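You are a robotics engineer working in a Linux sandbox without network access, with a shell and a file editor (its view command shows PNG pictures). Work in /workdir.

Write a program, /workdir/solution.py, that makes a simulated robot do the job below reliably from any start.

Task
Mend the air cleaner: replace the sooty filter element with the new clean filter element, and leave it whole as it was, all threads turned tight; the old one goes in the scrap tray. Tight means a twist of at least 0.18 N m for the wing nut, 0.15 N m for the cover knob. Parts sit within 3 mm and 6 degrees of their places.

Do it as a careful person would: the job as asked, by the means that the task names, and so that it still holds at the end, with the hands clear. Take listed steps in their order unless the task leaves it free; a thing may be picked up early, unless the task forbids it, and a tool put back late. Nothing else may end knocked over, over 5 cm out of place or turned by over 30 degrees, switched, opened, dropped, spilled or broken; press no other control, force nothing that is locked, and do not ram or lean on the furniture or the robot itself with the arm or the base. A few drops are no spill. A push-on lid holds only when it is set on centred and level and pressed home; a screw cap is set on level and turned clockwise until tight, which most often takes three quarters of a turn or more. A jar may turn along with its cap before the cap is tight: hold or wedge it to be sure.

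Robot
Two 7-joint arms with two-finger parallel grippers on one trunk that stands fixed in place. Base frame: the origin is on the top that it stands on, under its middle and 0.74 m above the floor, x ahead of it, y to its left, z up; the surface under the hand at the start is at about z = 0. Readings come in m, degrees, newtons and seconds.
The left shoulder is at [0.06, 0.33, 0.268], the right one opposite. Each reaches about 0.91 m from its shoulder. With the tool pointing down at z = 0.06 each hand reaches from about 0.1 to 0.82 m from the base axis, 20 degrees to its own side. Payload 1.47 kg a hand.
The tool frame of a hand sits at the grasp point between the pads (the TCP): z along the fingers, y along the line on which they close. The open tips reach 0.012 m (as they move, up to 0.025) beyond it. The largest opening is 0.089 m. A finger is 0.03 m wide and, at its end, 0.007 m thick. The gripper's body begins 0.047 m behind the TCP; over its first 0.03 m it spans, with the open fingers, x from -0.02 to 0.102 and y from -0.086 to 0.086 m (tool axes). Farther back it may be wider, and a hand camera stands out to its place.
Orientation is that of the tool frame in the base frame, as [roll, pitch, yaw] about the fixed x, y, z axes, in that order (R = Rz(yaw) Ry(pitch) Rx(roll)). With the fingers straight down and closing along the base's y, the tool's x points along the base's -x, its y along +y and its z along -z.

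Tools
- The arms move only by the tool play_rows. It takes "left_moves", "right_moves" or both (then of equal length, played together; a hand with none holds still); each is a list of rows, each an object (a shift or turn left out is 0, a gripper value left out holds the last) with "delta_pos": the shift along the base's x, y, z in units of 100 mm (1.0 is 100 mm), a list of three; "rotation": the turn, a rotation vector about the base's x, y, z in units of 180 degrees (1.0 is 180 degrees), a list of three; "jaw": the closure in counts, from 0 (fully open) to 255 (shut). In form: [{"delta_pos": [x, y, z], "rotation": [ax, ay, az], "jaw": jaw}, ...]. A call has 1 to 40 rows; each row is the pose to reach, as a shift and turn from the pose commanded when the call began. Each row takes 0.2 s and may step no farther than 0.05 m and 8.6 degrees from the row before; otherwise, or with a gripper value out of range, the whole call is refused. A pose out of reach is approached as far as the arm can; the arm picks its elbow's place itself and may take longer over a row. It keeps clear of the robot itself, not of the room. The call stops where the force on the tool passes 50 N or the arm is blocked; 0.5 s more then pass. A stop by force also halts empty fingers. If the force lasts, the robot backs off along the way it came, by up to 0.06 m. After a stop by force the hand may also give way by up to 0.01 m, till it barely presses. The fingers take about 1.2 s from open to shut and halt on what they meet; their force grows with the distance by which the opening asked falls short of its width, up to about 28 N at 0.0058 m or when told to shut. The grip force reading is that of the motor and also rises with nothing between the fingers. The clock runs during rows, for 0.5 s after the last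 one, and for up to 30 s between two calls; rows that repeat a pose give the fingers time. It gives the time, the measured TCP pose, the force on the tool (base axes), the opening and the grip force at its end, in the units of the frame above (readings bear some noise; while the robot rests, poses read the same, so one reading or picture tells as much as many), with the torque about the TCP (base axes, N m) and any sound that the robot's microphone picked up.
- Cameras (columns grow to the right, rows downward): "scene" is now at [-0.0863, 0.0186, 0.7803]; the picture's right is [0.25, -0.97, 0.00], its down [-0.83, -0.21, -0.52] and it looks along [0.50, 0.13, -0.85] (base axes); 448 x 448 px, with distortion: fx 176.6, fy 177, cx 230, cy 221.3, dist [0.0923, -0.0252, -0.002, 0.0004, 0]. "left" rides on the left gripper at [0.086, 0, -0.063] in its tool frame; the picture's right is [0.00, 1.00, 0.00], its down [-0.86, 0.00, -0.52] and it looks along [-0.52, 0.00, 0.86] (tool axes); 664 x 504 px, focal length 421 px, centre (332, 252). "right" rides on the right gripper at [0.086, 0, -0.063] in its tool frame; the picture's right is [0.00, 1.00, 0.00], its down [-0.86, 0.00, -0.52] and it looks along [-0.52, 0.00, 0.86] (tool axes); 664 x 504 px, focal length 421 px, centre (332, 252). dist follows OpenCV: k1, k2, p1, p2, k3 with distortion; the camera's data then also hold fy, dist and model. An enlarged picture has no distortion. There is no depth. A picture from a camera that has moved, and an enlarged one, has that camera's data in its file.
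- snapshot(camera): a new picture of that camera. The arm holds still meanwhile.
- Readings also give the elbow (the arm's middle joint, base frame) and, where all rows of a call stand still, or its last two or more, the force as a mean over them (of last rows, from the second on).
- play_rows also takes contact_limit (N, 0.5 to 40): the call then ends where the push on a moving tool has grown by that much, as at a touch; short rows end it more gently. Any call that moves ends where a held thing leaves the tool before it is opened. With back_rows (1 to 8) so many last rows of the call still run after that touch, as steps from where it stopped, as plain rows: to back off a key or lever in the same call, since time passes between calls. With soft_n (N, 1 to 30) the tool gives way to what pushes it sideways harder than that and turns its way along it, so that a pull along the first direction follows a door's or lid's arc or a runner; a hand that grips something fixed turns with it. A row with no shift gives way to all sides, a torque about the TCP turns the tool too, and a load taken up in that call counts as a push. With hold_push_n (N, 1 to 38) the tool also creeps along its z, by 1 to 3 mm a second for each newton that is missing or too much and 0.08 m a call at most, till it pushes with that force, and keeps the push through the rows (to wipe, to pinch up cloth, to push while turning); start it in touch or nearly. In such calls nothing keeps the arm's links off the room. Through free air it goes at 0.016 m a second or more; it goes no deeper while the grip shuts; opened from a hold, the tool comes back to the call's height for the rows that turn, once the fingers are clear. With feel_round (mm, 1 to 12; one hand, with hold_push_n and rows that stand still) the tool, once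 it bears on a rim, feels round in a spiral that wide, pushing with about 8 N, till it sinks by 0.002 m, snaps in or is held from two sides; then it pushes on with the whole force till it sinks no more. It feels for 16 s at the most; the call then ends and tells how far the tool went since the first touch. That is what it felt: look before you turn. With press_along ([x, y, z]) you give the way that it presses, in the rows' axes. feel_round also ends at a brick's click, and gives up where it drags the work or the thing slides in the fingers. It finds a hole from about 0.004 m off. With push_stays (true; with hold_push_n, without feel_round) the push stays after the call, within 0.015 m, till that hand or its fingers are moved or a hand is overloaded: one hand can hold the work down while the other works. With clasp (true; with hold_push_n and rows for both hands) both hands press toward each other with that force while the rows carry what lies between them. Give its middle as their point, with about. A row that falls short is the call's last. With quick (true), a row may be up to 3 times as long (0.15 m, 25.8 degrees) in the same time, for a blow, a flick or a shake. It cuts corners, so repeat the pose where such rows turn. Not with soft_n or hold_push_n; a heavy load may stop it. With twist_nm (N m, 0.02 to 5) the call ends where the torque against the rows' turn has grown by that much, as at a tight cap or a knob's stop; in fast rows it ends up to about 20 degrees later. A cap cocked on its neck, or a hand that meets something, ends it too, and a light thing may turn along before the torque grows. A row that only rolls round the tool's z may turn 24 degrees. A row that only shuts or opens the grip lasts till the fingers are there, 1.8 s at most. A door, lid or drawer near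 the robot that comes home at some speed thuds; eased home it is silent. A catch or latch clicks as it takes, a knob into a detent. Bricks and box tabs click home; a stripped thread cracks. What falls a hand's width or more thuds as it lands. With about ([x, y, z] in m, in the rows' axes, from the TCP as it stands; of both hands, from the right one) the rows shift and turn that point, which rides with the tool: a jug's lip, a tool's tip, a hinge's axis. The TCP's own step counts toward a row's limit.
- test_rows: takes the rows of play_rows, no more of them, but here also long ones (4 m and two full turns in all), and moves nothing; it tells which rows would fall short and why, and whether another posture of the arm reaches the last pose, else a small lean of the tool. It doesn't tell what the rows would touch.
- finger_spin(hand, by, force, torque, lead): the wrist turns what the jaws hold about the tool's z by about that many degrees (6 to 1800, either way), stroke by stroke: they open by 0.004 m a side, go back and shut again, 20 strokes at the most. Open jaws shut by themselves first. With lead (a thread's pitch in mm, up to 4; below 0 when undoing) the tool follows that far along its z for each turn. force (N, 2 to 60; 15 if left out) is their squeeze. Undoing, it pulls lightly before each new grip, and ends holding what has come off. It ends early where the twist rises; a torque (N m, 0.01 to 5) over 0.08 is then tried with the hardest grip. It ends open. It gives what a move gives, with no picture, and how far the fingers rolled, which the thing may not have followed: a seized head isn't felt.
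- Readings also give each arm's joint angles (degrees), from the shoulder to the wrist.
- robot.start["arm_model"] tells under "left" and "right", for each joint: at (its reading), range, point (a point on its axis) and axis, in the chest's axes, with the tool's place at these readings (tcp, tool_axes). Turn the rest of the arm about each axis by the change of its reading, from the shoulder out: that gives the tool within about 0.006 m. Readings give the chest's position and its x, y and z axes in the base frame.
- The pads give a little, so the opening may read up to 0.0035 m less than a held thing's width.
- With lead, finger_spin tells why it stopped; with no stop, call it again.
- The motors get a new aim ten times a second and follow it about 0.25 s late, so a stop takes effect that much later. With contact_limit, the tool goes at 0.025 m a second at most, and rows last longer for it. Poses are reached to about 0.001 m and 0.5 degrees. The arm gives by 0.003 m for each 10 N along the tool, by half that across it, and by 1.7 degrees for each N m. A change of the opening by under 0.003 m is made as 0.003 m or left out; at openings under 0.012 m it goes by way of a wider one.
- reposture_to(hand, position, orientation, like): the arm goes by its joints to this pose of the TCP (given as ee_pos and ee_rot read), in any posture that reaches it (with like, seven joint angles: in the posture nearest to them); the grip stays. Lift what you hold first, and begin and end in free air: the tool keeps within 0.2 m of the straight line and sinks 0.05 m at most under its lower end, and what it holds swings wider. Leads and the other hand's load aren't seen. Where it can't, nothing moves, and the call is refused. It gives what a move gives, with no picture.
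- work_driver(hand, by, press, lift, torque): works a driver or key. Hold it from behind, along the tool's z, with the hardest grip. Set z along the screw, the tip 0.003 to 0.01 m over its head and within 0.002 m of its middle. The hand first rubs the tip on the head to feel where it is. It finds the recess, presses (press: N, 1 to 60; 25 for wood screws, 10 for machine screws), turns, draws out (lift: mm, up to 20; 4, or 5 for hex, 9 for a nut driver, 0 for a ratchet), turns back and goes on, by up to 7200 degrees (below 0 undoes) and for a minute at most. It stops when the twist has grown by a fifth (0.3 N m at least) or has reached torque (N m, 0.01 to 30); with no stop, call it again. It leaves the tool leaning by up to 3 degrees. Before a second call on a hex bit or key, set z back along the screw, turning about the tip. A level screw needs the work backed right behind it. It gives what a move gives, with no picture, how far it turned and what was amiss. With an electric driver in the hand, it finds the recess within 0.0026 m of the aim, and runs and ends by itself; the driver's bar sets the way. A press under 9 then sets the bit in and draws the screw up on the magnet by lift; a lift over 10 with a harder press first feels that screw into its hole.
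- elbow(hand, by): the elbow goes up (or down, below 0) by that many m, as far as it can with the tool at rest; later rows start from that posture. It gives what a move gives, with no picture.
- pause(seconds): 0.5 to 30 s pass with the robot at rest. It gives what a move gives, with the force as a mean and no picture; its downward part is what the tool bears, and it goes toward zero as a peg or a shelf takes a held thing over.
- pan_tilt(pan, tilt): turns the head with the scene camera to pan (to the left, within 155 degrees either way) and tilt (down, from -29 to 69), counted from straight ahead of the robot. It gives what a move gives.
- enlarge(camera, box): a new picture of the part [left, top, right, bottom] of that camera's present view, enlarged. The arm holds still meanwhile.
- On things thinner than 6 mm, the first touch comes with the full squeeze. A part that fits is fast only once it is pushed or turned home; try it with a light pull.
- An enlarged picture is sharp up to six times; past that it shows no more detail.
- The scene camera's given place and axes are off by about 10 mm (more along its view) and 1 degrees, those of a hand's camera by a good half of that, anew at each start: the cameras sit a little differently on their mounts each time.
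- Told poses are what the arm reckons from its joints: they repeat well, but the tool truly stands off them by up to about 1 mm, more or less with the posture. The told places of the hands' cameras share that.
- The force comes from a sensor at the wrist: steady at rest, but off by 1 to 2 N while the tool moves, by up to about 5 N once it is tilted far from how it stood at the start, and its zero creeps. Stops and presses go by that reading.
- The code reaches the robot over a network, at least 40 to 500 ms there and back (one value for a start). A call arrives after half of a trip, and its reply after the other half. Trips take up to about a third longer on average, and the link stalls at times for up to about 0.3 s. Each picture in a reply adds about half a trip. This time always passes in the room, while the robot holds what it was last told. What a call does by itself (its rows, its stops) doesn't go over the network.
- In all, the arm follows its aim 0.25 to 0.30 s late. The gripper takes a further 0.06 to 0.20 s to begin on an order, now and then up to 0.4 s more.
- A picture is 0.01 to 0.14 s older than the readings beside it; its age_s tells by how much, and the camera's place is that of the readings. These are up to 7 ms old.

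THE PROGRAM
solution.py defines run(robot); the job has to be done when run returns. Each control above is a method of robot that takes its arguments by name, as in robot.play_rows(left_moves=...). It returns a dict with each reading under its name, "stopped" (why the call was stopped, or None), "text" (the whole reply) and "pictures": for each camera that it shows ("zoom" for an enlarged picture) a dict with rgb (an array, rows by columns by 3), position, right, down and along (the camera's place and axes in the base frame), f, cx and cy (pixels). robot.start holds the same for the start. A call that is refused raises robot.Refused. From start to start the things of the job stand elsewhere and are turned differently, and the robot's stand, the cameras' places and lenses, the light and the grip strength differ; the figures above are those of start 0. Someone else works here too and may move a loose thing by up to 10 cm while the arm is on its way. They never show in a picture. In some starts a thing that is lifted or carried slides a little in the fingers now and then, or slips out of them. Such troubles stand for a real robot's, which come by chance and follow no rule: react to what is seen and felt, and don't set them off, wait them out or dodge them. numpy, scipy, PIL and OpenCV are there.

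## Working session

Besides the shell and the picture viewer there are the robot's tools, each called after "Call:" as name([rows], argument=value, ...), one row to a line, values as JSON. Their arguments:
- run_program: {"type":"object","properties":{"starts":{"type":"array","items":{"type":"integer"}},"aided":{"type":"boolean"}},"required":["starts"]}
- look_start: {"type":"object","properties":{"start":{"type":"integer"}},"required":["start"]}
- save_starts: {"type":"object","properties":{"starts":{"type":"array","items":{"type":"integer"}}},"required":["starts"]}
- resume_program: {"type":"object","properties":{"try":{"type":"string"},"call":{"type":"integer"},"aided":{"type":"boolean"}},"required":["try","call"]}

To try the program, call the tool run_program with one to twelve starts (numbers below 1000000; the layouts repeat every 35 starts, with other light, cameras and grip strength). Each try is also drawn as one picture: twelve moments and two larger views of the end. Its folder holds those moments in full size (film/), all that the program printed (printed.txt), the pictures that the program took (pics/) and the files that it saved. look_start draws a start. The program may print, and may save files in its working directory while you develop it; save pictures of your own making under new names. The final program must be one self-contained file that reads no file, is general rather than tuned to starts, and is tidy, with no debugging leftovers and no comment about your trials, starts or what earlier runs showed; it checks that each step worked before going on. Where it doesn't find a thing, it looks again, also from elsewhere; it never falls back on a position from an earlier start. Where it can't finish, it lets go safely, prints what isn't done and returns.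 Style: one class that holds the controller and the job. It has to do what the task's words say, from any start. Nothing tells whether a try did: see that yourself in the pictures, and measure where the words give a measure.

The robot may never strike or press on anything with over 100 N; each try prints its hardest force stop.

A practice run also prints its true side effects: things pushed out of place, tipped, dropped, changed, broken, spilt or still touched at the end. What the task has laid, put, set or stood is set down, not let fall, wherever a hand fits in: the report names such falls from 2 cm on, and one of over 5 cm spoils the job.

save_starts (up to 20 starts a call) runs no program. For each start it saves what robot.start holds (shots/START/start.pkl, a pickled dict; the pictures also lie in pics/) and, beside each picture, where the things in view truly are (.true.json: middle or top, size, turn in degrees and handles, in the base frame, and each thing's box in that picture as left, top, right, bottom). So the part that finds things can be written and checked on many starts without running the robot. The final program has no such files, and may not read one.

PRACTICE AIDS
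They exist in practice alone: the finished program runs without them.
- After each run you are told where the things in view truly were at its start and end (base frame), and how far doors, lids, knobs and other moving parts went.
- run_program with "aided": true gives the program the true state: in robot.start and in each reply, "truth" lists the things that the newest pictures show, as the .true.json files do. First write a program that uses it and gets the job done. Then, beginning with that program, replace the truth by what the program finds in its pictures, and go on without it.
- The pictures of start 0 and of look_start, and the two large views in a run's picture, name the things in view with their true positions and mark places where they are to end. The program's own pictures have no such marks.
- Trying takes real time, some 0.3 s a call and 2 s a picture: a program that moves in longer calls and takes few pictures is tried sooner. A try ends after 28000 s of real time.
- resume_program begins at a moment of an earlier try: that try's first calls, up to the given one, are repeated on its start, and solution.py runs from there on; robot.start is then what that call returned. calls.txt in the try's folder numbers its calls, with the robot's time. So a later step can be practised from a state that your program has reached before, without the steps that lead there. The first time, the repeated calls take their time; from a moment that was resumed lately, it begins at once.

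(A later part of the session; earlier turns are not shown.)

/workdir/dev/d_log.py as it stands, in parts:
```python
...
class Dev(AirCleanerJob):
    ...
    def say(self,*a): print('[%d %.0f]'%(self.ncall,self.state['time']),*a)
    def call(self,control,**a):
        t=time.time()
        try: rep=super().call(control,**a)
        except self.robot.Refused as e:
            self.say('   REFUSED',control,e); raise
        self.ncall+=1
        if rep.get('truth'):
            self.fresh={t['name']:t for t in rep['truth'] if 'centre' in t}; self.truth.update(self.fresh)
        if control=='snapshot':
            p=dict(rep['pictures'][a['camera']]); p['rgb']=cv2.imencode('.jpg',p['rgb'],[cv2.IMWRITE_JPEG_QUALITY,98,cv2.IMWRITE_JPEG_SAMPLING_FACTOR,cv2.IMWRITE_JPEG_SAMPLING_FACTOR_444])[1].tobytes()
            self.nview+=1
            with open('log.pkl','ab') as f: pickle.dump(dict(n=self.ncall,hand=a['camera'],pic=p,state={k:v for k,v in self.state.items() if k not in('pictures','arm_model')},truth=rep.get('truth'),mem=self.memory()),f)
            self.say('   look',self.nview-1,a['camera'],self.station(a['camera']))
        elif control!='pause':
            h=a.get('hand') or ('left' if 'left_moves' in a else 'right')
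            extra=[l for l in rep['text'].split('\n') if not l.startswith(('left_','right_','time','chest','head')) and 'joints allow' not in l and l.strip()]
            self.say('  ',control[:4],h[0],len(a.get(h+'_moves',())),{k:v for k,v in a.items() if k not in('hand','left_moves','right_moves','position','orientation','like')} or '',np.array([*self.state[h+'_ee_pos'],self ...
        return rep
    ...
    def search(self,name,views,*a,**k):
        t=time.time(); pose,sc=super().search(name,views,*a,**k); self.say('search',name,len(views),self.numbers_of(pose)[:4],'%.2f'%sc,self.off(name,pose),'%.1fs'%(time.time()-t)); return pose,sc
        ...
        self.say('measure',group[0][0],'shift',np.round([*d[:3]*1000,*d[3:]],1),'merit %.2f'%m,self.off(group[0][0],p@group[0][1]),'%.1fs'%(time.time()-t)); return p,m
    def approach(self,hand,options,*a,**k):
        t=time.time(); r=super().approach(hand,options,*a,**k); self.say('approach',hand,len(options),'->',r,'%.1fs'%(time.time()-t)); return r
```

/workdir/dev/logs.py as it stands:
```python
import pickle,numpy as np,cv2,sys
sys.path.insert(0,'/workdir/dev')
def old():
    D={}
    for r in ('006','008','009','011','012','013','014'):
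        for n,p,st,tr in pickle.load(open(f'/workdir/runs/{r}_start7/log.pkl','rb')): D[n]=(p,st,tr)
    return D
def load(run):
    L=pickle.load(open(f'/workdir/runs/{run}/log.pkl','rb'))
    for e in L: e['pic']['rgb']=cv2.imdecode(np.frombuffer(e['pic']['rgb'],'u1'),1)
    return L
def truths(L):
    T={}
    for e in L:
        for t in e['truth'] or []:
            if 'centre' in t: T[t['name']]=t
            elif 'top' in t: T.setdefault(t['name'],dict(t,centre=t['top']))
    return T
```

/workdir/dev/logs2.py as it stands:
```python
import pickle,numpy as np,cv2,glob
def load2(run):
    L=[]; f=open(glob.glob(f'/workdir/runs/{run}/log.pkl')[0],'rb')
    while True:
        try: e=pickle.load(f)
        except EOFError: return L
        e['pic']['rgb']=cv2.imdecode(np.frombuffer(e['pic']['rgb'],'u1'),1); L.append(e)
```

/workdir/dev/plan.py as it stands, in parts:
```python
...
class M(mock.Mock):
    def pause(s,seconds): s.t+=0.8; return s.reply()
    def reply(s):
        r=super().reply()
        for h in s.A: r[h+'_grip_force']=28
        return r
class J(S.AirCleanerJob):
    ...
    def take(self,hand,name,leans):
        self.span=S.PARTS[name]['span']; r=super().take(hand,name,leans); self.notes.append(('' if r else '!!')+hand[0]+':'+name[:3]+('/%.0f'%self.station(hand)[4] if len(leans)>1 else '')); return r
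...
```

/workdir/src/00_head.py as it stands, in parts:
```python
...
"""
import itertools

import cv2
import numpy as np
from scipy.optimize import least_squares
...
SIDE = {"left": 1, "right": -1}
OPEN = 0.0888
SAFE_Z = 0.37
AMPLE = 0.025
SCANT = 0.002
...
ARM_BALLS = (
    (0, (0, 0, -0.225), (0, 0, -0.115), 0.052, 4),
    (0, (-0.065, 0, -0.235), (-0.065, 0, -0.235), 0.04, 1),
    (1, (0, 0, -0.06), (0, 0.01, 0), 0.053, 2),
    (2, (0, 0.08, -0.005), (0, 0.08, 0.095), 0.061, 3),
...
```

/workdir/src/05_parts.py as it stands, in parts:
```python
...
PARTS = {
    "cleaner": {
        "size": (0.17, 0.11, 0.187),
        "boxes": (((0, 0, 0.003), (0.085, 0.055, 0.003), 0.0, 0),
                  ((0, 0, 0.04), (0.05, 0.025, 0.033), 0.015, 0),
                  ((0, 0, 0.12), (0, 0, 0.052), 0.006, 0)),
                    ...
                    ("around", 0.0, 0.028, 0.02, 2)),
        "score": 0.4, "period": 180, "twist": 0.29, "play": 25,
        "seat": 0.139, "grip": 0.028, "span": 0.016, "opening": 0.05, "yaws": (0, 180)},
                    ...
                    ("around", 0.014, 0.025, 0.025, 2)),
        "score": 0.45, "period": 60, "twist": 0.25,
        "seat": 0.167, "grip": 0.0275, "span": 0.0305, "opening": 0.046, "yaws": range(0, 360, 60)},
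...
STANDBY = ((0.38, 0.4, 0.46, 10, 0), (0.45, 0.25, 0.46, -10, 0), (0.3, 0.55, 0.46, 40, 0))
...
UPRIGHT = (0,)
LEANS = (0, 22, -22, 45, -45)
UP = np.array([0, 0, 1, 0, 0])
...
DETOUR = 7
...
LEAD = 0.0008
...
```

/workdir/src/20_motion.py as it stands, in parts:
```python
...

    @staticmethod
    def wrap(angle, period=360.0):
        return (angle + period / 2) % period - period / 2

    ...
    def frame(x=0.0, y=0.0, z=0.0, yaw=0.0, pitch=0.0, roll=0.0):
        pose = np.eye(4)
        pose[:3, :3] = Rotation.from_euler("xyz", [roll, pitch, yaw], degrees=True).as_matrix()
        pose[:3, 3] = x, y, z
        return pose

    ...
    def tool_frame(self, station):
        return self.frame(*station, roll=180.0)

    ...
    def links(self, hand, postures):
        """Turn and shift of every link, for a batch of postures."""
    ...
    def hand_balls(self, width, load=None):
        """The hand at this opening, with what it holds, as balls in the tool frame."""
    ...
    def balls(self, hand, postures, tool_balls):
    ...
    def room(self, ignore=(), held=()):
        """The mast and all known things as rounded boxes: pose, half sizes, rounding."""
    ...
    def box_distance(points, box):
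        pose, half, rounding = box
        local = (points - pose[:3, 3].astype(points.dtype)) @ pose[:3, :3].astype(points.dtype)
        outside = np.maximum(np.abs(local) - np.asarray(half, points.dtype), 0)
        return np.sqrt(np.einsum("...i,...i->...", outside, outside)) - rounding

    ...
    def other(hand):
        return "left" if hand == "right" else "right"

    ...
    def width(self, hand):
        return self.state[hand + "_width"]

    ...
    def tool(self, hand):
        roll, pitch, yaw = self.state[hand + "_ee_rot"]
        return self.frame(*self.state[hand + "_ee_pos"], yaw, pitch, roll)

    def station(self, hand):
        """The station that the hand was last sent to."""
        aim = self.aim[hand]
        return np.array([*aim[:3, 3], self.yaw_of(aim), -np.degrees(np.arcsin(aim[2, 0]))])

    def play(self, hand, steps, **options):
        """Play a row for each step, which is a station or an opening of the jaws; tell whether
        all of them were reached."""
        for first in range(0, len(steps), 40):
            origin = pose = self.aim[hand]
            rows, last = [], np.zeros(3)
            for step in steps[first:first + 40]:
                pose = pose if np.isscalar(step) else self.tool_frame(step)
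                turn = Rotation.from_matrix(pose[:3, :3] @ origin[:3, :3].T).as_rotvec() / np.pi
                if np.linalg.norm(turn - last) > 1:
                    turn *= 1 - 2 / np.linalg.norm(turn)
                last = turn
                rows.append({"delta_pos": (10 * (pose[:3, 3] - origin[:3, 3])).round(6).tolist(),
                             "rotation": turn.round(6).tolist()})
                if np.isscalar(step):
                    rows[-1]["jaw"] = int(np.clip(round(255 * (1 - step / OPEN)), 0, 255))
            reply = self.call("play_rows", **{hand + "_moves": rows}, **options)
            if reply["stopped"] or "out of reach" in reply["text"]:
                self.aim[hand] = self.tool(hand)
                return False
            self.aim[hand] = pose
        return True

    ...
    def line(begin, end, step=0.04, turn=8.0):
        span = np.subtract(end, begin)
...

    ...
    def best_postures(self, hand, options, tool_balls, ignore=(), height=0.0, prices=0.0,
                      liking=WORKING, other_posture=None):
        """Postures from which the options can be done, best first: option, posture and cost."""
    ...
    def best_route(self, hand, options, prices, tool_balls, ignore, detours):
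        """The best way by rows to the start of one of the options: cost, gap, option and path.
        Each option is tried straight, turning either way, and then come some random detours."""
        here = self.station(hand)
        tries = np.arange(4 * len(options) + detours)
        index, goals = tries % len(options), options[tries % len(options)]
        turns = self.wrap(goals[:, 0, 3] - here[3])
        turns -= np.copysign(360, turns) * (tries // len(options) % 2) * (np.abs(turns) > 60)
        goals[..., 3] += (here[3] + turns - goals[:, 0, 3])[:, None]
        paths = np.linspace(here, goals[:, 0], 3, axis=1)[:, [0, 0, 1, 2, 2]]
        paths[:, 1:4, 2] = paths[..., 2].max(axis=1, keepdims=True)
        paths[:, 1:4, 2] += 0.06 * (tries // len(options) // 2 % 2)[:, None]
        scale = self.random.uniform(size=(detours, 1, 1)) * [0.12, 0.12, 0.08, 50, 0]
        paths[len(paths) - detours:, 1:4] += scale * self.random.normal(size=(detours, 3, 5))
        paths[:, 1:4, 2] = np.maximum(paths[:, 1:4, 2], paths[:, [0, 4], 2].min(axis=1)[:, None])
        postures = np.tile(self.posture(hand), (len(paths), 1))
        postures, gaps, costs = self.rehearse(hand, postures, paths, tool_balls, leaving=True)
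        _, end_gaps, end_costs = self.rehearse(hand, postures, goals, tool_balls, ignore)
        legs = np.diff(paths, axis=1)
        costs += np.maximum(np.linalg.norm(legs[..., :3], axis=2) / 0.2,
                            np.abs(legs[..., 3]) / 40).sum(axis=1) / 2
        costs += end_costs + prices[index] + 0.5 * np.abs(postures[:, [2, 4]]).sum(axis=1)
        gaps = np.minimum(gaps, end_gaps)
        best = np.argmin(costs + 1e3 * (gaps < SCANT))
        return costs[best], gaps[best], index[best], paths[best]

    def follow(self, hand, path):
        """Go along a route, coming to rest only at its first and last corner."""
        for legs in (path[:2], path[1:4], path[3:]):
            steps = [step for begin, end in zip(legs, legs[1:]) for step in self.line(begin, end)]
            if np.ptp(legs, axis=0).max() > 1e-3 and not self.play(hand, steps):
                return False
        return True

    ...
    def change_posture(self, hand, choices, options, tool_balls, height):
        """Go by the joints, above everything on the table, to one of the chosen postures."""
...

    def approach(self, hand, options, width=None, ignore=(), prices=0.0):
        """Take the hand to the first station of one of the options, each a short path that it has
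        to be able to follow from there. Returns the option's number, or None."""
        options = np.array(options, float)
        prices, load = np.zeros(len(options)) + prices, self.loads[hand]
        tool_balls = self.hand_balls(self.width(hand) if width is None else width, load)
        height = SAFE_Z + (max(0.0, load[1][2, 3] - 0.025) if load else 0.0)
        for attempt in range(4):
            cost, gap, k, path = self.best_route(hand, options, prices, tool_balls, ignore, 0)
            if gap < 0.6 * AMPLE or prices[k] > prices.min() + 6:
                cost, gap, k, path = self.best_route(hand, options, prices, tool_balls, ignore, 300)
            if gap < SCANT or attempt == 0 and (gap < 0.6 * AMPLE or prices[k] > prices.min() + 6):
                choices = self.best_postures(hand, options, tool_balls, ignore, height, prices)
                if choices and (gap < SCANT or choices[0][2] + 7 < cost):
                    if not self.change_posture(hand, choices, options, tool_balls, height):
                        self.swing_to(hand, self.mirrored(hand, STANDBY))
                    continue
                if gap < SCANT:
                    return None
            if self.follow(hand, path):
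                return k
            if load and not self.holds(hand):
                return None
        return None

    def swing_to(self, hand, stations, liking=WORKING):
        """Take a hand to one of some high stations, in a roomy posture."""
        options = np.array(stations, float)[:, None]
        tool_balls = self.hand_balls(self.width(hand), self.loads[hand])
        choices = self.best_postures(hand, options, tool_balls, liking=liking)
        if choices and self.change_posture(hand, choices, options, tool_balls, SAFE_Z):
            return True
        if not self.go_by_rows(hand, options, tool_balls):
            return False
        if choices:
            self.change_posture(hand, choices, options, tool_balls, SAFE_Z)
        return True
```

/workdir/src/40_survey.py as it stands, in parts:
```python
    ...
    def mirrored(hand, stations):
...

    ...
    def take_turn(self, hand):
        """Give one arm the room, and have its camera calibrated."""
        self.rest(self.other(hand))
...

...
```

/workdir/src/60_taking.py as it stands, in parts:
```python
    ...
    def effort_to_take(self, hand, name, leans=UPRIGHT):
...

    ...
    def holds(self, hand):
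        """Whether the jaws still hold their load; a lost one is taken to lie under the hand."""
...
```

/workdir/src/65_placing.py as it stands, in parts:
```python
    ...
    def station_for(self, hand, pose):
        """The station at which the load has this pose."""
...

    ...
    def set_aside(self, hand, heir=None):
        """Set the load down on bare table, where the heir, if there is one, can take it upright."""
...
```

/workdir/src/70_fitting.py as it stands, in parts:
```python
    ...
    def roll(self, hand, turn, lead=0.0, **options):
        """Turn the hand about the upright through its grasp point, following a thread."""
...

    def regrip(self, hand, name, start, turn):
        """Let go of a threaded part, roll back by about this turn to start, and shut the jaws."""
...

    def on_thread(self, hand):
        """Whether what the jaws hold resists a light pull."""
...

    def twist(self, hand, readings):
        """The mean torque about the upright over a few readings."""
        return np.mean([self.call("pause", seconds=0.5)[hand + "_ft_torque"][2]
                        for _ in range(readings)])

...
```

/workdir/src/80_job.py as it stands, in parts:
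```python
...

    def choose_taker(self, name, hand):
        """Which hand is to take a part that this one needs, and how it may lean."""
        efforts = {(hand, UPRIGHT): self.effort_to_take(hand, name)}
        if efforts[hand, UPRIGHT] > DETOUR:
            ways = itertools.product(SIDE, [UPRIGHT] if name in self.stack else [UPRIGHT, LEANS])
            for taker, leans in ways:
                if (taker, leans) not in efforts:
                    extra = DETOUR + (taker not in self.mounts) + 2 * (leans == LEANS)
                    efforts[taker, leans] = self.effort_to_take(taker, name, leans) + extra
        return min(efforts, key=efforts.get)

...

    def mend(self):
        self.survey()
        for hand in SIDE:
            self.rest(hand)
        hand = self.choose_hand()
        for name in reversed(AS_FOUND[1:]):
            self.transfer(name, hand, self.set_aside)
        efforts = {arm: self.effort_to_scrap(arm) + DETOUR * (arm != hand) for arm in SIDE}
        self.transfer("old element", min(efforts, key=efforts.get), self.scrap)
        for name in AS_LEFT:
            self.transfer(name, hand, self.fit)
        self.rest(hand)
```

```bash
cd /workdir/dev; cat > t14.py <<'EOF'
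from plan import *
import collections
R=pickle.load(open('/tmp/probe_tracks.pkl','rb'))
r=M(0); j=J(r); j.s=0; j.notes=[]; j.placed=[]; j.span=0
NA=len(j.arms['left']['link'])
rows=[]
for p in R:
    if not p['why'] or 'meet' not in p['why'] or p['n']<17: continue
    h=p['hand']; o=j.other(h) if 'other arm' in p['why'] else h
    q=(p['track'][-2]+p['track'][-1])/2; qo=p['qo'] if o!=h else q
    c,rad,link=j.balls(h,q[None],j.hand_balls(p['w'])); c=c[0]
    sh=j.arms[o]['points'][1]
    turns,shifts=j.links(o,qo[None]); t0,s0=j.links(o,np.radians([[0,0,0,180,0,0,0]]))
    loc=(c-sh)@turns[0,1]@t0[0,1].T*[1,-S.SIDE[o],1]
    d=np.hypot(np.hypot(loc[:,0],loc[:,1]),np.maximum(loc[:,2],0))-rad; d[link<5]=9; a=d.argmin()
    gm=min((j.box_distance(c,bx)-rad)[link>=2].min() for bx in j.room()[:len(S.MAST)])
    if o==h and gm<0.02: continue
    rows.append((round(np.degrees(np.arctan2(loc[a,1],loc[a,0]))),round(loc[a,2]*1000),round(d[a]*1000),a-NA,'O' if o!=h else 's',round(gm*1000),np.degrees(q).round().astype(int).tolist() if d[a]>0.105 and o==h else ''))
rows.sort()
for k in range(0,len(rows),4): print(' | '.join('%4d z%4d r%3d b%2d %s'%x[:5] for x in rows[k:k+4]))
for x in rows:
    if x[6]: print(x)
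EOF
OMP_NUM_THREADS=1 python3 t14.py | cut -c1-150
```

```text
-178 z  -2 r 68 b 4 O | -176 z  17 r 86 b13 O | -176 z  45 r 62 b-2 O | -175 z -30 r 60 b 6 O
-175 z   5 r 62 b 4 O | -175 z  19 r 62 b12 O | -174 z -67 r 60 b 4 O | -174 z  34 r 74 b 6 O
-173 z  43 r 69 b 7 O | -172 z  14 r 65 b13 O | -165 z -92 r 59 b 7 O | -165 z -30 r 69 b 2 O
-163 z  30 r 66 b 8 O | -163 z  30 r 96 b 9 O | -161 z -39 r 62 b13 O | -161 z -13 r 72 b10 O
-161 z  18 r 68 b 4 O | -160 z  -9 r 69 b 4 O | -159 z  39 r 70 b 4 O | -158 z  37 r 66 b-3 O
-156 z -67 r 60 b 7 O | -156 z  -3 r 69 b12 O | -156 z  29 r 79 b 6 O | -156 z  33 r 63 b-3 O
-155 z  54 r 73 b11 O | -154 z -39 r 56 b10 O | -152 z -94 r 62 b14 O | -150 z -11 r 63 b 3 O
-149 z -77 r 60 b11 O | -149 z  36 r 66 b11 O | -148 z -69 r 62 b 7 O | -148 z  27 r 72 b-2 O
-147 z  30 r 70 b11 O | -145 z -15 r 75 b 4 O | -142 z  -9 r 68 b11 O | -141 z  -5 r 73 b 7 O
-141 z   9 r 72 b11 O | -140 z -77 r 63 b 4 O | -140 z -50 r 57 b 4 O | -138 z  38 r 74 b12 O
-137 z  -4 r 70 b 7 O | -137 z   0 r 75 b10 O | -136 z-112 r 53 b 6 O | -135 z -93 r 63 b 6 O
-135 z -77 r 58 b 4 O | -135 z -51 r 60 b 6 O | -135 z  -8 r 75 b11 O | -133 z  62 r 79 b 6 O
-132 z -16 r 71 b10 O | -131 z  27 r 75 b 9 O | -130 z -87 r 62 b 7 O | -129 z   0 r 75 b12 O
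-129 z   3 r 81 b 9 O | -128 z -52 r 55 b 7 O | -124 z -91 r 60 b 4 O | -120 z  24 r 71 b 8 O
-119 z  38 r 75 b 6 O | -119 z  77 r 75 b 4 O | -118 z -38 r 63 b14 O | -118 z  17 r 72 b 7 O
-117 z  65 r 61 b 4 O | -114 z   6 r 75 b14 O | -111 z  60 r 77 b 6 O | -104 z -58 r 54 b 4 O
-103 z  14 r 71 b14 O | -102 z  22 r 74 b 6 O |  -99 z  -2 r 82 b13 O |  -94 z  34 r 67 b 7 s
 -92 z  27 r 81 b10 O |  -87 z -34 r 72 b11 O |  -85 z  -7 r 65 b13 s |  -78 z  58 r 79 b 4 O
 -69 z  24 r 72 b11 s |  -65 z -15 r 70 b 7 s |  -64 z  32 r 64 b11 s |  -55 z  40 r 63 b 8 s
 -50 z  -9 r 62 b 4 s |  -50 z  -2 r 60 b12 s |  -49 z  13 r 62 b 8 s |  -44 z  21 r 66 b14 s
 -39 z-179 r 79 b14 s |  -38 z -65 r 63 b 7 s |  -36 z -78 r 64 b 7 s |  -33 z  60 r 73 b 6 s
 -32 z -70 r 60 b11 s |  -31 z -44 r 60 b11 s |  -30 z  25 r 62 b10 s |  -30 z  26 r 71 b 7 s
 -29 z   9 r 59 b 8 s |  -27 z  13 r 70 b11 s |  -26 z -28 r 66 b 6 s |  -26 z  18 r 70 b 1 s
 -26 z  28 r 70 b 8 s |  -24 z  11 r 63 b10 s |  -24 z  23 r 61 b 8 s |  -22 z   3 r 73 b 6 s
 -21 z -70 r 61 b12 s |  -19 z  39 r 61 b11 s |  -17 z -25 r 61 b 7 s |  -16 z -76 r 56 b11 s
 -16 z  17 r 56 b 8 s |  -13 z  16 r 58 b12 s |  -11 z  36 r 67 b11 s |  -10 z -66 r 66 b 7 s
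 -10 z -32 r 72 b 6 s |   -8 z -45 r 67 b 6 s |   -8 z -21 r 53 b 7 s |   -8 z  37 r 70 b11 s
  -7 z  -2 r 64 b10 s |   -7 z  49 r 66 b11 s |   -6 z -59 r 68 b14 s |   -6 z  32 r 65 b12 s
  -4 z   5 r 64 b 3 s |   -4 z  29 r 64 b11 s |   -3 z -35 r 69 b 6 s |   -2 z -94 r 64 b14 s
   1 z  -2 r 62 b 3 s |    2 z -70 r 66 b 7 s |    2 z  63 r 64 b 6 s |    4 z-212 r 76 b14 s
   4 z  11 r 59 b 8 s |    6 z -59 r 66 b 7 s |    6 z -39 r 52 b 4 s |    6 z  16 r 64 b14 s
   7 z -37 r 57 b11 s |    8 z -59 r 61 b 7 s |    8 z  44 r 63 b11 s |    9 z  35 r 59 b 8 s
  10 z -49 r 54 b 4 s |   11 z -22 r 58 b11 s |   13 z -72 r 61 b 7 s |   14 z 122 r317 b-9 s
  16 z  31 r 58 b12 s |   17 z -17 r 63 b14 s |   17 z 109 r431 b-9 s |   17 z 115 r411 b-9 s
  17 z 138 r385 b-9 s |   18 z  29 r 64 b 7 s |   19 z -38 r 67 b 6 s |   19 z   1 r 61 b 6 s
  19 z 151 r427 b-9 s |   20 z 148 r320 b-9 s |   20 z 155 r402 b-9 s |   20 z 158 r392 b-9 s
  21 z 128 r404 b-9 s |   23 z 128 r358 b-9 s |   23 z 143 r378 b-9 s |   24 z 134 r366 b-9 s
  24 z 135 r334 b-9 s |   25 z   5 r 71 b 6 s |   25 z 132 r347 b-9 s |   26 z -90 r 62 b 8 s
  26 z  23 r 57 b12 s |   26 z 130 r327 b-9 s |   26 z 162 r335 b-9 s |   26 z 162 r403 b-9 s
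  28 z  49 r 66 b 7 s |   28 z 171 r360 b-9 s |   29 z 136 r351 b-9 s |   29 z 161 r350 b-9 s
  30 z 150 r362 b-9 s |   30 z 168 r358 b-9 s |   31 z   2 r 59 b 7 s |   32 z  13 r 72 b11 s
  33 z  17 r 62 b 7 s |   33 z 167 r342 b-9 s |   34 z  24 r 61 b12 s |   37 z -45 r 63 b14 s
  38 z 190 r309 b-9 s |   40 z  29 r 57 b 7 s |   44 z 100 r 63 b-5 s |   45 z  66 r 44 b-7 s
  47 z  48 r 61 b11 s |   49 z  80 r 51 b-5 s |   52 z  73 r 49 b-7 s |   53 z 161 r199 b-7 s
  60 z  35 r238 b 7 s |   62 z  39 r 64 b 7 s |   65 z  61 r 42 b-7 s |   68 z   4 r 61 b 9 s
  76 z 105 r 67 b-5 s |  138 z -57 r 64 b 6 O |  138 z -54 r 62 b 4 O |  138 z  18 r 85 b13 O
 140 z  25 r 76 b 6 O |  145 z -12 r 74 b14 O |  146 z -68 r 59 b 4 O |  155 z -18 r 68 b 6 O
 157 z  19 r 64 b-2 O |  157 z  85 r 76 b 6 O |  159 z -17 r 60 b 4 O |  161 z -11 r 55 b 4 O
 161 z  23 r 56 b 7 O |  162 z  26 r 58 b 6 O |  165 z  10 r 58 b-2 O |  165 z  11 r 59 b 4 O
 165 z  24 r 61 b10 O |  166 z  51 r 62 b 6 O |  169 z   7 r 60 b 7 O |  169 z  42 r 64 b 2 O
 171 z -75 r 62 b 6 O |  171 z   6 r 63 b12 O |  174 z   1 r 60 b11 O |  178 z -17 r 66 b 9 O
 179 z  50 r 59 b 4 O
(14, 122, 317, np.int64(-9), 's', 99, [67, 23, 18, 125, 6, 9, 155])
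(17, 109, 431, np.int64(-9), 's', 163, [53, 50, 35, 79, -30, 60, -177])
(17, 115, 411, np.int64(-9), 's', 164, [53, 44, 30, 89, -26, 54, -136])
(17, 138, 385, np.int64(-9), 's', 153, [54, 34, 26, 101, -19, 49, -60])
(19, 151, 427, np.int64(-9), 's', 168, [51, 44, 37, 82, -28, 63, 12])
(20, 148, 320, np.int64(-9), 's', 89, [58, 20, 25, 124, -29, 15, 204])
(20, 155, 402, np.int64(-9), 's', 173, [52, 37, 33, 93, -23, 57, 51])
(20, 158, 392, np.int64(-9), 's', 175, [49, 34, 32, 98, 10, 47, 95])
(21, 128, 404, np.int64(-9), 's', 157, [49, 42, 36, 93, -28, 55, -129])
(23, 128, 358, np.int64(-9), 's', 91, [61, 32, 34, 111, -25, 44, -29])
(23, 143, 378, np.int64(-9), 's', 82, [55, 34, 34, 104, 3, 62, -125])
(24, 134, 366, np.int64(-9), 's', 89, [51, 33, 35, 108, -26, 47, -137])
(24, 135, 334, np.int64(-9), 's', 167, [47, 26, 32, 119, -33, 16, 18])
(25, 132, 347, np.int64(-9), 's', 60, [61, 30, 36, 115, -25, 43, -72])
(26, 130, 327, np.int64(-9), 's', 78, [54, 26, 34, 122, -23, 39, 18])
(26, 162, 335, np.int64(-9), 's', 103, [54, 22, 33, 119, 20, 35, -85])
(26, 162, 403, np.int64(-9), 's', 88, [64, 39, 44, 93, -40, 84, -20])
(28, 171, 360, np.int64(-9), 's', 84, [46, 27, 40, 110, 9, 57, -113])
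(29, 136, 351, np.int64(-9), 's', 64, [59, 31, 41, 114, -29, 46, -55])
(29, 161, 350, np.int64(-9), 's', 83, [51, 26, 40, 114, -23, 48, -62])
(30, 150, 362, np.int64(-9), 's', 94, [57, 32, 45, 110, -29, 50, 119])
(30, 168, 358, np.int64(-9), 's', 99, [54, 27, 43, 111, -24, 51, -93])
(33, 167, 342, np.int64(-9), 's', 72, [56, 25, 44, 116, -54, 55, -63])
(38, 190, 309, np.int64(-9), 's', 83, [21, 11, 44, 127, 9, 64, 215])
(53, 161, 199, np.int64(-7), 's', 79, [19, -36, 51, 152, 33, 57, 211])
(60, 35, 238, np.int64(7), 's', 31, [23, -35, 44, 135, 38, 95, 211])
```

```bash
cd /workdir/dev; cat > t15.py <<'EOF'
from plan import *
R=pickle.load(open('/tmp/probe_tracks.pkl','rb'))
r=M(0); j=J(r); j.s=0; j.notes=[]; j.placed=[]; j.span=0
NA=len(j.arms['left']['link'])
for p in R:
    if not p['why'] or 'body' not in p['why']: continue
    h=p['hand']; q=p['track'][-1]
    c,rad,link=j.balls(h,q[None],j.hand_balls(p['w'])); c=c[0]
    gm=min((j.box_distance(c,bx)-rad)[link>=2].min() for bx in j.room()[:len(S.MAST)])
    g=np.linalg.norm(c[:,None]-c[None],axis=2)-rad[:,None]-rad; g[link<5]=9; g[:,link>3]=9
    if gm>0.025 and g.min()>0.035:
        print(h[0],p['kind'],p['n'],p['steps'][p['n']-1],np.degrees(q).round().astype(int),'mast %.0f own %.0f'%(gm*1000,g.min()*1000),'low %.0f'%((c[:,2]-rad)[link>=2].min()*1000),p['text'].split('row',1)[1].split('(')[0][:40])
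EOF
OMP_NUM_THREADS=1 python3 t15.py | cut -c1-200
```

```text
l other 33 [ 0.104 -0.251  0.113 96.147 25.   ] [ 59  20  25 123 -30  15 204] mast 91 own 123 low 89  33, 34, 35, 36, 37, 38, 39, 40 
l other 27 [ 0.001 -0.21   0.082  3.214  0.   ] [ 57  33  44 109 -29  50 119] mast 97 own 123 low 60  27, 28, 29, 30, 31, 32, 33, 34, 35, 36,
l other 33 [ 0.105 -0.251  0.079 78.943 25.   ] [ 68  24  17 124   6   9 156] mast 100 own 123 low 55  33, 34, 35, 36, 37, 38, 39, 40 
l other 29 [  0.158  -0.262   0.103 -85.362 -25.   ] [ 48  26  32 119 -33  16  18] mast 166 own 123 low 79  29, 30, 31, 32, 33, 34, 35, 36, 37, 38,
l other 26 [  0.054  -0.189   0.107 219.579  25.   ] [ 64  40  44  92 -40  84 -21] mast 92 own 123 low 91  26, 27, 28, 29, 30, 31, 32, 33, 34, 35,
l other 25 [  0.19   -0.26    0.069 136.761   0.   ] [  49   42   35   92  -28   55 -129] mast 158 own 123 low 56  25, 26, 27, 28, 29, 30, 31, 32, 33, 34,
l other 28 [  0.121  -0.219   0.06  122.566   0.   ] [  52   34   35  107  -26   47 -137] mast 92 own 123 low 48  28, 29, 30, 31, 32, 33, 34, 35, 36, 37,
l other 28 [  0.035  -0.206   0.1   158.015   0.   ] [ 54  28  42 110 -24  51 -93] mast 102 own 123 low 88  28, 29, 30, 31, 32, 33, 34, 35, 36, 37,
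l other 25 [  0.058  -0.182   0.114 168.558 -25.   ] [  46   27   39  109    8   57 -113] mast 87 own 123 low 99  25, 26, 27, 28, 29, 30, 31, 32, 33, 34,
l other 25 [ -0.003  -0.196   0.06  188.002   0.   ] [ 59  32  41 113 -29  46 -56] mast 67 own 123 low 47  25, 26, 27, 28, 29, 30, 31, 32, 33, 34,
l other 27 [  0.078  -0.198   0.089 194.113   0.   ] [ 51  27  40 113 -23  48 -62] mast 86 own 123 low 76  27, 28, 29, 30, 31, 32, 33, 34, 35, 36,
l mast 13 [  0.198   0.032   0.209 169.264   0.   ] [ 14 -38  44 144  28  68 210] mast 123 own 102 low 187  13, 14, 15, 16, 17, 18, 19, 20, 21, 22,
l mast 36 [  0.041   0.027   0.247 159.005 -25.   ] [ 23 -35  45 135  38  94 212] mast 28 own 113 low 203  36, 37, 38, 39, 40 
l mast 20 [  0.162   0.028   0.148 166.904   0.   ] [ 19 -36  51 152  33  58 212] mast 76 own 70 low 126  20, 21, 22, 23, 24, 25, 26, 27, 28, 29,
l mast 10 [  0.175  -0.061   0.164 151.928   0.   ] [ 13 -14  59 135  15  53 214] mast 92 own 114 low 142  10, 11, 12, 13, 14, 15, 16, 17, 18, 19,
l mast 18 [  0.175  -0.033   0.109 154.896 -25.   ] [ 21  11  44 128   9  64 215] mast 80 own 123 low 85  18, 19, 20, 21, 22, 23, 24, 25, 26, 27,
r other 26 [ 0.18   0.257  0.099 41.026  0.   ] [ 52  37  33  93 -23  57  52] mast 172 own 123 low 78  26, 27, 28, 29, 30, 31, 32, 33, 34, 35,
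r other 33 [  0.134   0.278   0.123 -26.132  25.   ] [50 34 32 98 10 47 95] mast 175 own 123 low 99  33, 34, 35, 36, 37, 38, 39, 40 
r other 26 [ 0.194  0.288  0.109 80.955  0.   ] [ 52  44  37  82 -28  63  12] mast 167 own 123 low 87  26, 27, 28, 29, 30, 31, 32, 33, 34, 35,
r other 23 [ 0.082  0.169  0.043 86.236  0.   ] [ 54  27  34 121 -23  39  18] mast 82 own 123 low 21  23, 24, 25, 26, 27, 28, 29, 30, 31, 32,
r other 25 [  0.204   0.298   0.06  -89.653   0.   ] [  53   50   35   79  -31   60 -177] mast 163 own 123 low 48  25, 26, 27, 28, 29, 30, 31, 32, 33, 34,
r other 25 [   0.196    0.271    0.054 -131.665    0.   ] [  54   44   30   89  -26   54 -136] mast 164 own 123 low 41  25, 26, 27, 28, 29, 30, 31, 32, 33, 34,
r other 22 [   0.198    0.232    0.068 -211.757    0.   ] [ 54  35  26 101 -19  49 -60] mast 152 own 123 low 56  22, 23, 24, 25, 26, 27, 28, 29, 30, 31,
r other 29 [   0.042    0.212    0.049 -222.444    0.   ] [ 61  33  34 110 -25  45 -29] mast 94 own 123 low 36  29, 30, 31, 32, 33, 34, 35, 36, 37, 38,
r other 26 [   0.018    0.196    0.051 -176.244    0.   ] [ 61  31  35 114 -25  43 -72] mast 63 own 123 low 38  26, 27, 28, 29, 30, 31, 32, 33, 34, 35,
r other 25 [   0.043    0.183    0.079 -150.408  -25.   ] [  55   34   34  103    3   62 -125] mast 85 own 123 low 64  25, 26, 27, 28, 29, 30, 31, 32, 33, 34,
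r other 30 [   0.045    0.219    0.109 -206.496  -25.   ] [ 54  22  33 118  20  36 -85] mast 106 own 123 low 93  30, 31, 32, 33, 34, 35, 36, 37, 38, 39,
r other 27 [   0.08     0.198    0.102 -164.133   25.   ] [ 56  25  43 116 -54  55 -63] mast 74 own 123 low 87  27, 28, 29, 30, 31, 32, 33, 34, 35, 36,
r mast 11 [   0.192    0.034    0.198 -155.292    0.   ] [ 23 -19  44 136  16  59 213] mast 114 own 123 low 176  11, 12, 13, 14, 15, 16, 17, 18, 19, 20,
r mast 15 [   0.2     -0.009    0.158 -170.343  -25.   ] [ 23  -5  32 133  21  71 214] mast 115 own 123 low 134  15, 16, 17, 18, 19, 20, 21, 22, 23, 24,
r mast 15 [   0.165    0.112    0.164 -139.304    0.   ] [ 29   2  48 126  -2  52 218] mast 102 own 123 low 143  15, 16, 17, 18, 19, 20, 21, 22, 23, 24,
```

```bash
cd /workdir/dev; cat > t16.py <<'EOF'
from plan import *
from scipy.optimize import least_squares
R=pickle.load(open('/tmp/probe_tracks.pkl','rb'))
r=M(0); j=J(r); j.s=0; j.notes=[]; j.placed=[]; j.span=0
NA=len(j.arms['left']['link'])
D=[]
for p in R:
    if p['why'] and 'meet' not in p['why']: continue
    if abs(p['track'][-1][6])>np.radians(172) or p['n']<17: continue
    h=p['hand']
    for q,blocked in ((p['track'][-2],0),(p['track'][-1],1)) if p['why'] else ((p['track'][-1],0),):
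        c,rad,link=j.balls(h,q[None],j.hand_balls(p['w'])); c=c[0]
        c2,rad2,link2=j.balls(j.other(h),p['qo'][None],j.hand_balls(p['wo']))
        L=[]
        for o,qo in ((h,q),(j.other(h),p['qo'])):
            turns,shifts=j.links(o,qo[None]); t0,s0=j.links(o,np.radians([[0,0,0,180,0,0,0]]))
            L.append(((c-j.arms[o]['points'][1])@turns[0,1]@t0[0,1].T*[1,-S.SIDE[o],1])[link>=5])
        g=np.linalg.norm(c[:,None]-c[None],axis=2)-rad[:,None]-rad; g[link<5]=9; g[:,(link>3)|(link<2)]=9
        g2=np.linalg.norm(c[:,None]-c2[0][None],axis=2)-rad[:,None]-rad2; g2[link<2]=9; g2[:,link2<2]=9
        D.append((np.array(L),rad[link>=5],c[link>=5],min(g.min(),g2.min()),blocked,p))
L=np.array([d[0] for d in D]); rad=np.array([d[1] for d in D]); C=np.array([d[2] for d in D]); rest=np.array([d[3] for d in D]); B=np.array([d[4] for d in D])
def gaps(x,parts=False):
    r0,rf,r1,y1,z1,r2, fr,fh, bx,bl,bw,bz,bh, mr=x
    hz=np.hypot(L[...,0],L[...,1])
    g0=np.hypot(hz,np.maximum(0,L[...,2]+0.115))-r0
    gf=np.hypot(hz,L[...,2]+0.235)-rf
    g1=np.hypot(hz,np.maximum(0,np.abs(L[...,2]+0.075)-0.015))-r1
    g2=np.linalg.norm(L-[0,y1,z1],axis=-1)-r2
    a=(np.minimum.reduce([g0,gf,g1,g2])-rad[:,None]).min(axis=(1,2))
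    bs=[(j.frame(0,0,fh/2),(0,0,fh/2),fr),(j.frame(bx,0,bz),(bl,bw,bh),0.005),(j.frame(-0.088,0,0.395,pitch=-14.7),(0,0,0.31),mr)]
    m=np.array([(j.box_distance(C,b)-rad).min(axis=1) for b in bs])
    return (a,m) if parts else np.minimum.reduce([a,m.min(0),rest])
x0=np.array([0.06,0.07,0.062,-0.008,0,0.07, 0.05,0.04, -0.03,0.09,0.028,0.095,0.01,0.026])
def err(x):
    g=gaps(x); return np.append(np.where(B,np.maximum(0,g),np.minimum(0,g))/0.004,(x-x0)/0.02)
x=least_squares(err,x0,loss='soft_l1',diff_step=1e-2).x
print(dict(zip('r0,rf,r1,y1,z1,r2,fr,fh,bx,bl,bw,bz,bh,mr'.split(','),x.round(4).tolist())))
g=gaps(x); a,m=gaps(x,True); who=np.argmin([a,*m,rest],axis=0)
for k,n in enumerate(('shoulder','foot','bracket','mast','rest')):
    for b in (0,1):
        s=(who==k)&(B==b)
        if s.sum(): print(n,'blocked' if b else 'ok',s.sum(),np.percentile(g[s]*1000,[0,10,50,90,100]).round())
EOF
OMP_NUM_THREADS=1 python3 t16.py
```

```text
{'r0': 0.0632, 'rf': 0.0754, 'r1': 0.0615, 'y1': -0.0095, 'z1': 0.0019, 'r2': 0.0637, 'fr': 0.0536, 'fh': 0.0184, 'bx': -0.0333, 'bl': 0.087, 'bw': 0.0267, 'bz': 0.1078, 'bh': -0.0204, 'mr': 0.0232}
shoulder ok 176 [-8. -3.  4. 10. 19.]
shoulder blocked 168 [-14. -10.  -3.   3.  12.]
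foot ok 9 [-4. -1.  3.  6.  8.]
foot blocked 11 [-8. -7. -4.  1.  2.]
bracket ok 6 [-1. -1.  0.  6.  6.]
bracket blocked 2 [-2. -1. -1. -0.  0.]
mast ok 77 [-11.  -3.   4.   9.  20.]
mast blocked 69 [-17. -10.  -3.   3.   5.]
rest ok 31 [-60. -35.  -1.   8.  14.]
rest blocked 26 [-51. -32.  -7.   2.   8.]
```

```bash
cd /workdir; python3 - <<'EOF'
def sub(f,a,b):
    s=open(f).read(); assert a in s,(f,a); open(f,'w').write(s.replace(a,b))
sub('src/00_head.py','''    (0, (0, 0, -0.225), (0, 0, -0.115), 0.052, 4),
''','''    (0, (0, 0, -0.19), (0, 0, -0.11), 0.063, 3),
    (0, (0, 0, -0.235), (0, 0, -0.235), 0.075, 1),
''')
sub('src/00_head.py','(1, (0, 0, -0.06), (0, 0.01, 0), 0.053, 2),','(1, (0, 0, -0.07), (0, -0.01, 0), 0.064, 3),')
f='src/20_motion.py'
s=open(f).read()
a=s.index('    def play(self'); b=s.index('    @staticmethod\n    def line(')
s=s[:a]+'''    def rows(self, hand, steps):
        """A row for each step, which is a station or an opening of the jaws, and the last pose."""
        origin = pose = self.aim[hand]
        rows, last = [], np.zeros(3)
        for step in steps:
            pose = pose if np.isscalar(step) else self.tool_frame(step)
            turn = Rotation.from_matrix(pose[:3, :3] @ origin[:3, :3].T).as_rotvec() / np.pi
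            if np.linalg.norm(turn - last) > 1:
                turn *= 1 - 2 / np.linalg.norm(turn)
            last = turn
            rows.append({"delta_pos": (10 * (pose[:3, 3] - origin[:3, 3])).round(6).tolist(),
                         "rotation": turn.round(6).tolist()})
            if np.isscalar(step):
                rows[-1]["jaw"] = int(np.clip(round(255 * (1 - step / OPEN)), 0, 255))
        return {hand + "_moves": rows}, pose

    def play(self, hand, steps, **options):
        """Go through some steps; tell whether all of them were reached."""
        for first in range(0, len(steps), 40):
            rows, pose = self.rows(hand, steps[first:first + 40])
            reply = self.call("play_rows", **rows, **options)
            if reply["stopped"] or "out of reach" in reply["text"]:
                self.aim[hand] = self.tool(hand)
                return False
            self.aim[hand] = pose
        return True

    def first_fault(self, hand, path):
        """The first leg of a path that the robot says it can't follow, or None."""
        legs = [self.line(begin, end, 0.3, 45) for begin, end in zip(path, path[1:])]
        rows, _ = self.rows(hand, [step for leg in legs for step in leg][:40])
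        try:
            fault = re.search(r"fall short: row (\\d+)", self.call("test_rows", **rows)["text"])
        except self.robot.Refused:
            return None
        return fault and int(np.searchsorted(np.cumsum([len(leg) for leg in legs]), int(fault[1])))

'''+s[b:]
a=s.index('    def approach(self'); b=s.index('    def swing_to(')
s=s[:a]+'''    def approach(self, hand, options, width=None, ignore=(), prices=0.0):
        """Take the hand to the first station of one of the options, each a short path that it has
        to be able to follow from there. Returns the option's number, or None."""
        options = np.array(options, float)
        prices, load = np.zeros(len(options)) + prices, self.loads[hand]
        tool_balls = self.hand_balls(self.width(hand) if width is None else width, load)
        height = SAFE_Z + (max(0.0, load[1][2, 3] - 0.025) if load else 0.0)
        changes, blocked = 0, False
        for _ in range(7):
            for detours in (0, 300):
                cost, gap, k, path = self.best_route(hand, options, prices, tool_balls, ignore, detours)
                poor = blocked or gap < 0.6 * AMPLE or prices[k] > prices.min() + 6
                if not poor:
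                    break
            if changes < 3 and (gap < SCANT or blocked or poor and not changes):
                choices = self.best_postures(hand, options, tool_balls, ignore, height, prices)
                if choices and (gap < SCANT or choices[0][2] + 7 * (not blocked) < cost):
                    changes, blocked = changes + 1, False
                    if not self.change_posture(hand, choices, options, tool_balls, height):
                        self.swing_to(hand, self.mirrored(hand, STANDBY))
                    continue
            if gap < SCANT:
                return None
            fault = self.first_fault(hand, path) if gap < AMPLE else None
            if fault is None and self.follow(hand, path):
                return k
            if load and not self.holds(hand):
                return None
            blocked = True
            prices[k] += 8 if fault is not None and fault > 3 else 2
        return None

'''+s[b:]
s=s.replace("        return costs[best], gaps[best], index[best], paths[best]","        return costs[best], gaps[best], index[best], np.vstack([paths[best], goals[best, 1:]])")
s=s.replace("for legs in (path[:2], path[1:4], path[3:]):","for legs in (path[:2], path[1:4], path[3:5]):")
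s=s.replace('''"""The best way by rows to the start of one of the options: cost, gap, option and path.
        Each option is tried straight, turning either way, and then come some random detours."""''','''"""The best way by rows to one of the options: cost, gap, option and path, whose fifth
        station is the option's first. Each is tried straight, and then come random detours."""''')
open(f,'w').write(s)
sub('src/00_head.py','import itertools\n','import itertools\nimport re\nfrom collections import Counter\n')

f='src/70_fitting.py'
s=open(f).read()
a=s.index('    def twist(self')
s=s[:a]+'''    def twist(self, hand):
        return self.state[hand + "_ft_torque"][2]

    def start_thread(self, hand, seat):
        """Turn the load half round about its own axis; tell whether its thread has taken."""
        circle = np.array([self.station_for(hand, seat @ self.frame(yaw=-yaw))
                           for yaw in np.arange(0, 181, 7.5)])
        circle[:, 2] = self.station(hand)[2] - 0.0007
        for _ in range(2):
            self.play(hand, circle)
            if self.on_thread(hand):
                return True
            self.play(hand, circle[::-1] + 0.002 * UP)
        return False

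    def screw_on(self, hand, name, seat):
        """Run the load down its thread by half turns and tighten it by small ones. The twist is
        read right after each of those, since the pads creep."""
        start = np.array([*seat[:2, 3], seat[2, 3] + PARTS[name]["grip"] + 0.001, self.station(hand)[3], 0])
        if not self.start_thread(hand, seat):
            return False
        idle = []
        for _ in range(24):
            self.regrip(hand, name, start, 180)
            idle.append(self.twist(hand))
            if self.roll(hand, -180, LEAD, twist_nm=0.12):
                continue
            firm = 0
            while (left := 90 + self.wrap(self.station(hand)[3] - start[3] + 90)) > 2:
                if not self.roll(hand, -min(left, 4)):
                    return False
                firm = firm + 1 if self.twist(hand) - np.median(idle) > PARTS[name]["twist"] else 0
                if firm == 2:
                    return True
        return False
'''
open(f,'w').write(s)
sub('src/05_parts.py','"twist": 0.29','"twist": 0.27')
sub('src/05_parts.py','"twist": 0.25','"twist": 0.24')

f='src/80_job.py'
s=open(f).read()
a=s.index('    def choose_taker('); b=s.index('    def mend(')
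s=s[:a]+'''    def choose_taker(self, name, hand, setbacks):
        """Which hand is to take a part that this one needs, and how it may lean."""
        efforts = {}
        for way in itertools.product((hand, self.other(hand)),
                                     [UPRIGHT] if name in self.stack else [UPRIGHT, LEANS]):
            taker, leans = way
            extra = DETOUR + (taker not in self.mounts) + 2 * (leans == LEANS) if efforts else 0
            extra += 0.7 * DETOUR * setbacks[way]
            if extra < min(efforts.values(), default=np.inf):
                efforts[way] = self.effort_to_take(taker, name, leans) + extra
        return min(efforts, key=efforts.get)

    def transfer(self, name, hand, deliver):
        """Have a hand take a part and deliver it. The other hand passes on what is out of its
        reach, and takes over if it keeps failing."""
        setbacks, failures = Counter(), 0
        for _ in range(16):
            taker = next((holder for holder in SIDE if self.loads[holder]), None)
            if taker is None:
                taker, leans = self.choose_taker(name, hand, setbacks)
                self.take_turn(taker)
                if not self.take(taker, name, leans):
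                    setbacks[taker, leans] += 1
                    continue
            if taker != hand:
                self.set_aside(taker, hand)
            elif deliver(hand):
                return
            elif self.loads[hand]:
                failures += 1
                if failures % 4 == 0:
                    hand = self.other(hand)
                elif failures % 4 == 2:
                    self.set_aside(hand, hand)
        raise RuntimeError(f"the {name} could not be moved to its place")

'''+s[b:]
open(f,'w').write(s)
sub('dev/plan.py',"    def reply(s):","    def test_rows(s,**k): return {'text':''}\n    def reply(s):")
sub('dev/d_log.py',"        elif control!='pause':","        elif control=='test_rows': self.say('   test',rep['text'][:200])\n        elif control!='pause':")
EOF
dev/build.sh; cd dev; (OMP_NUM_THREADS=1 python3 plan.py 0 2 4 10 12 14 16 28 > /tmp/p1.txt 2>&1 &) ; OMP_NUM_THREADS=1 timeout 570 python3 plan.py 1 3 11 15 21 25 31 > /tmp/p2.txt 2>&1; sleep 5; cat /tmp/p1.txt /tmp/p2.txt | sort -n | sed 's/cal . \[[^]]*\]//g'
```

```text
0 cpu 24 t 380 rep 5  r:kno r:cov r:nut r:pla r:sle r:old r:new r:sle r:pla r:nut r:cov r:kno
1 cpu 37 t 416 rep 5  (gap 9) l:kno l:cov l:nut l:pla l:sle l:old l:new/22 l:new l:sle l:pla l:nut l:cov l:kno
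2 cpu 23 t 408 rep 11  r:kno r:cov r:nut r:pla r:sle  l:old (gap 5) r:new r:sle r:pla r:nut r:cov r:kno
3 cpu 30 t 401 rep 7  r:kno r:cov r:nut r:pla r:sle r:old r:new r:sle r:pla r:nut r:cov r:kno
4 cpu 36 t 419 rep 12  l:kno l:cov l:nut l:pla l:sle  r:old (gap 7) l:new l:sle l:pla l:nut l:cov l:kno
10 cpu 33 t 409 rep 6  r:kno r:cov r:nut r:pla r:sle r:old r:new r:sle r:pla r:nut r:cov r:kno
11 cpu 72 t 397 rep 12  r:kno r:cov r:nut r:pla r:sle  l:old NONE NONE l:old NONE NONE r:old NONE NONE r:old NONE NONE l:old NONE NONE l:old NONE NONE (gap -42) r:old NONE GAVE UP the old element could not be moved to its place
12 cpu 31 t 397 rep 7  r:kno r:cov r:nut r:pla r:sle r:old r:new/-45 r:new r:sle r:pla r:nut r:cov r:kno
14 cpu 136 t 593 rep 23  l:kno (gap 9) l:cov l:nut l:pla l:sle l:old l:new (gap 6) l:sle (gap 6) l:pla (gap 11) l:nut l:cov NONE NONE l:cov NONE NONE (gap 7)  r:cov NONE NONE r:cov NONE NONE NONE !!l:cov NONE !!l:cov r:cov r:cov r:cov r:cov GAVE UP the cover could not be moved to its place
15 cpu 67 t 438 rep 11  r:kno r:cov r:nut r:pla r:sle (gap 9) r:old r:new/22 r:new r:sle (gap 7) r:pla r:nut r:cov r:kno
16 cpu 29 t 419 rep 4  l:kno l:cov l:nut l:pla l:sle l:old (gap 6) l:new/45 l:new l:sle l:pla l:nut l:cov l:kno
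21 cpu 41 t 408 rep 10  r:kno r:cov r:nut r:pla r:sle r:old NONE (gap 5) r:new r:sle r:pla r:nut r:cov r:kno
25 cpu 57 t 475 rep 17  r:kno r:cov r:nut r:pla r:sle r:old  l:new r:new (gap 3) r:sle r:pla r:nut (gap 12) r:cov r:kno
31 cpu 21 t 388 rep 6  r:kno r:cov r:nut r:pla r:sle r:old r:new r:sle r:pla r:nut r:cov r:kno
```

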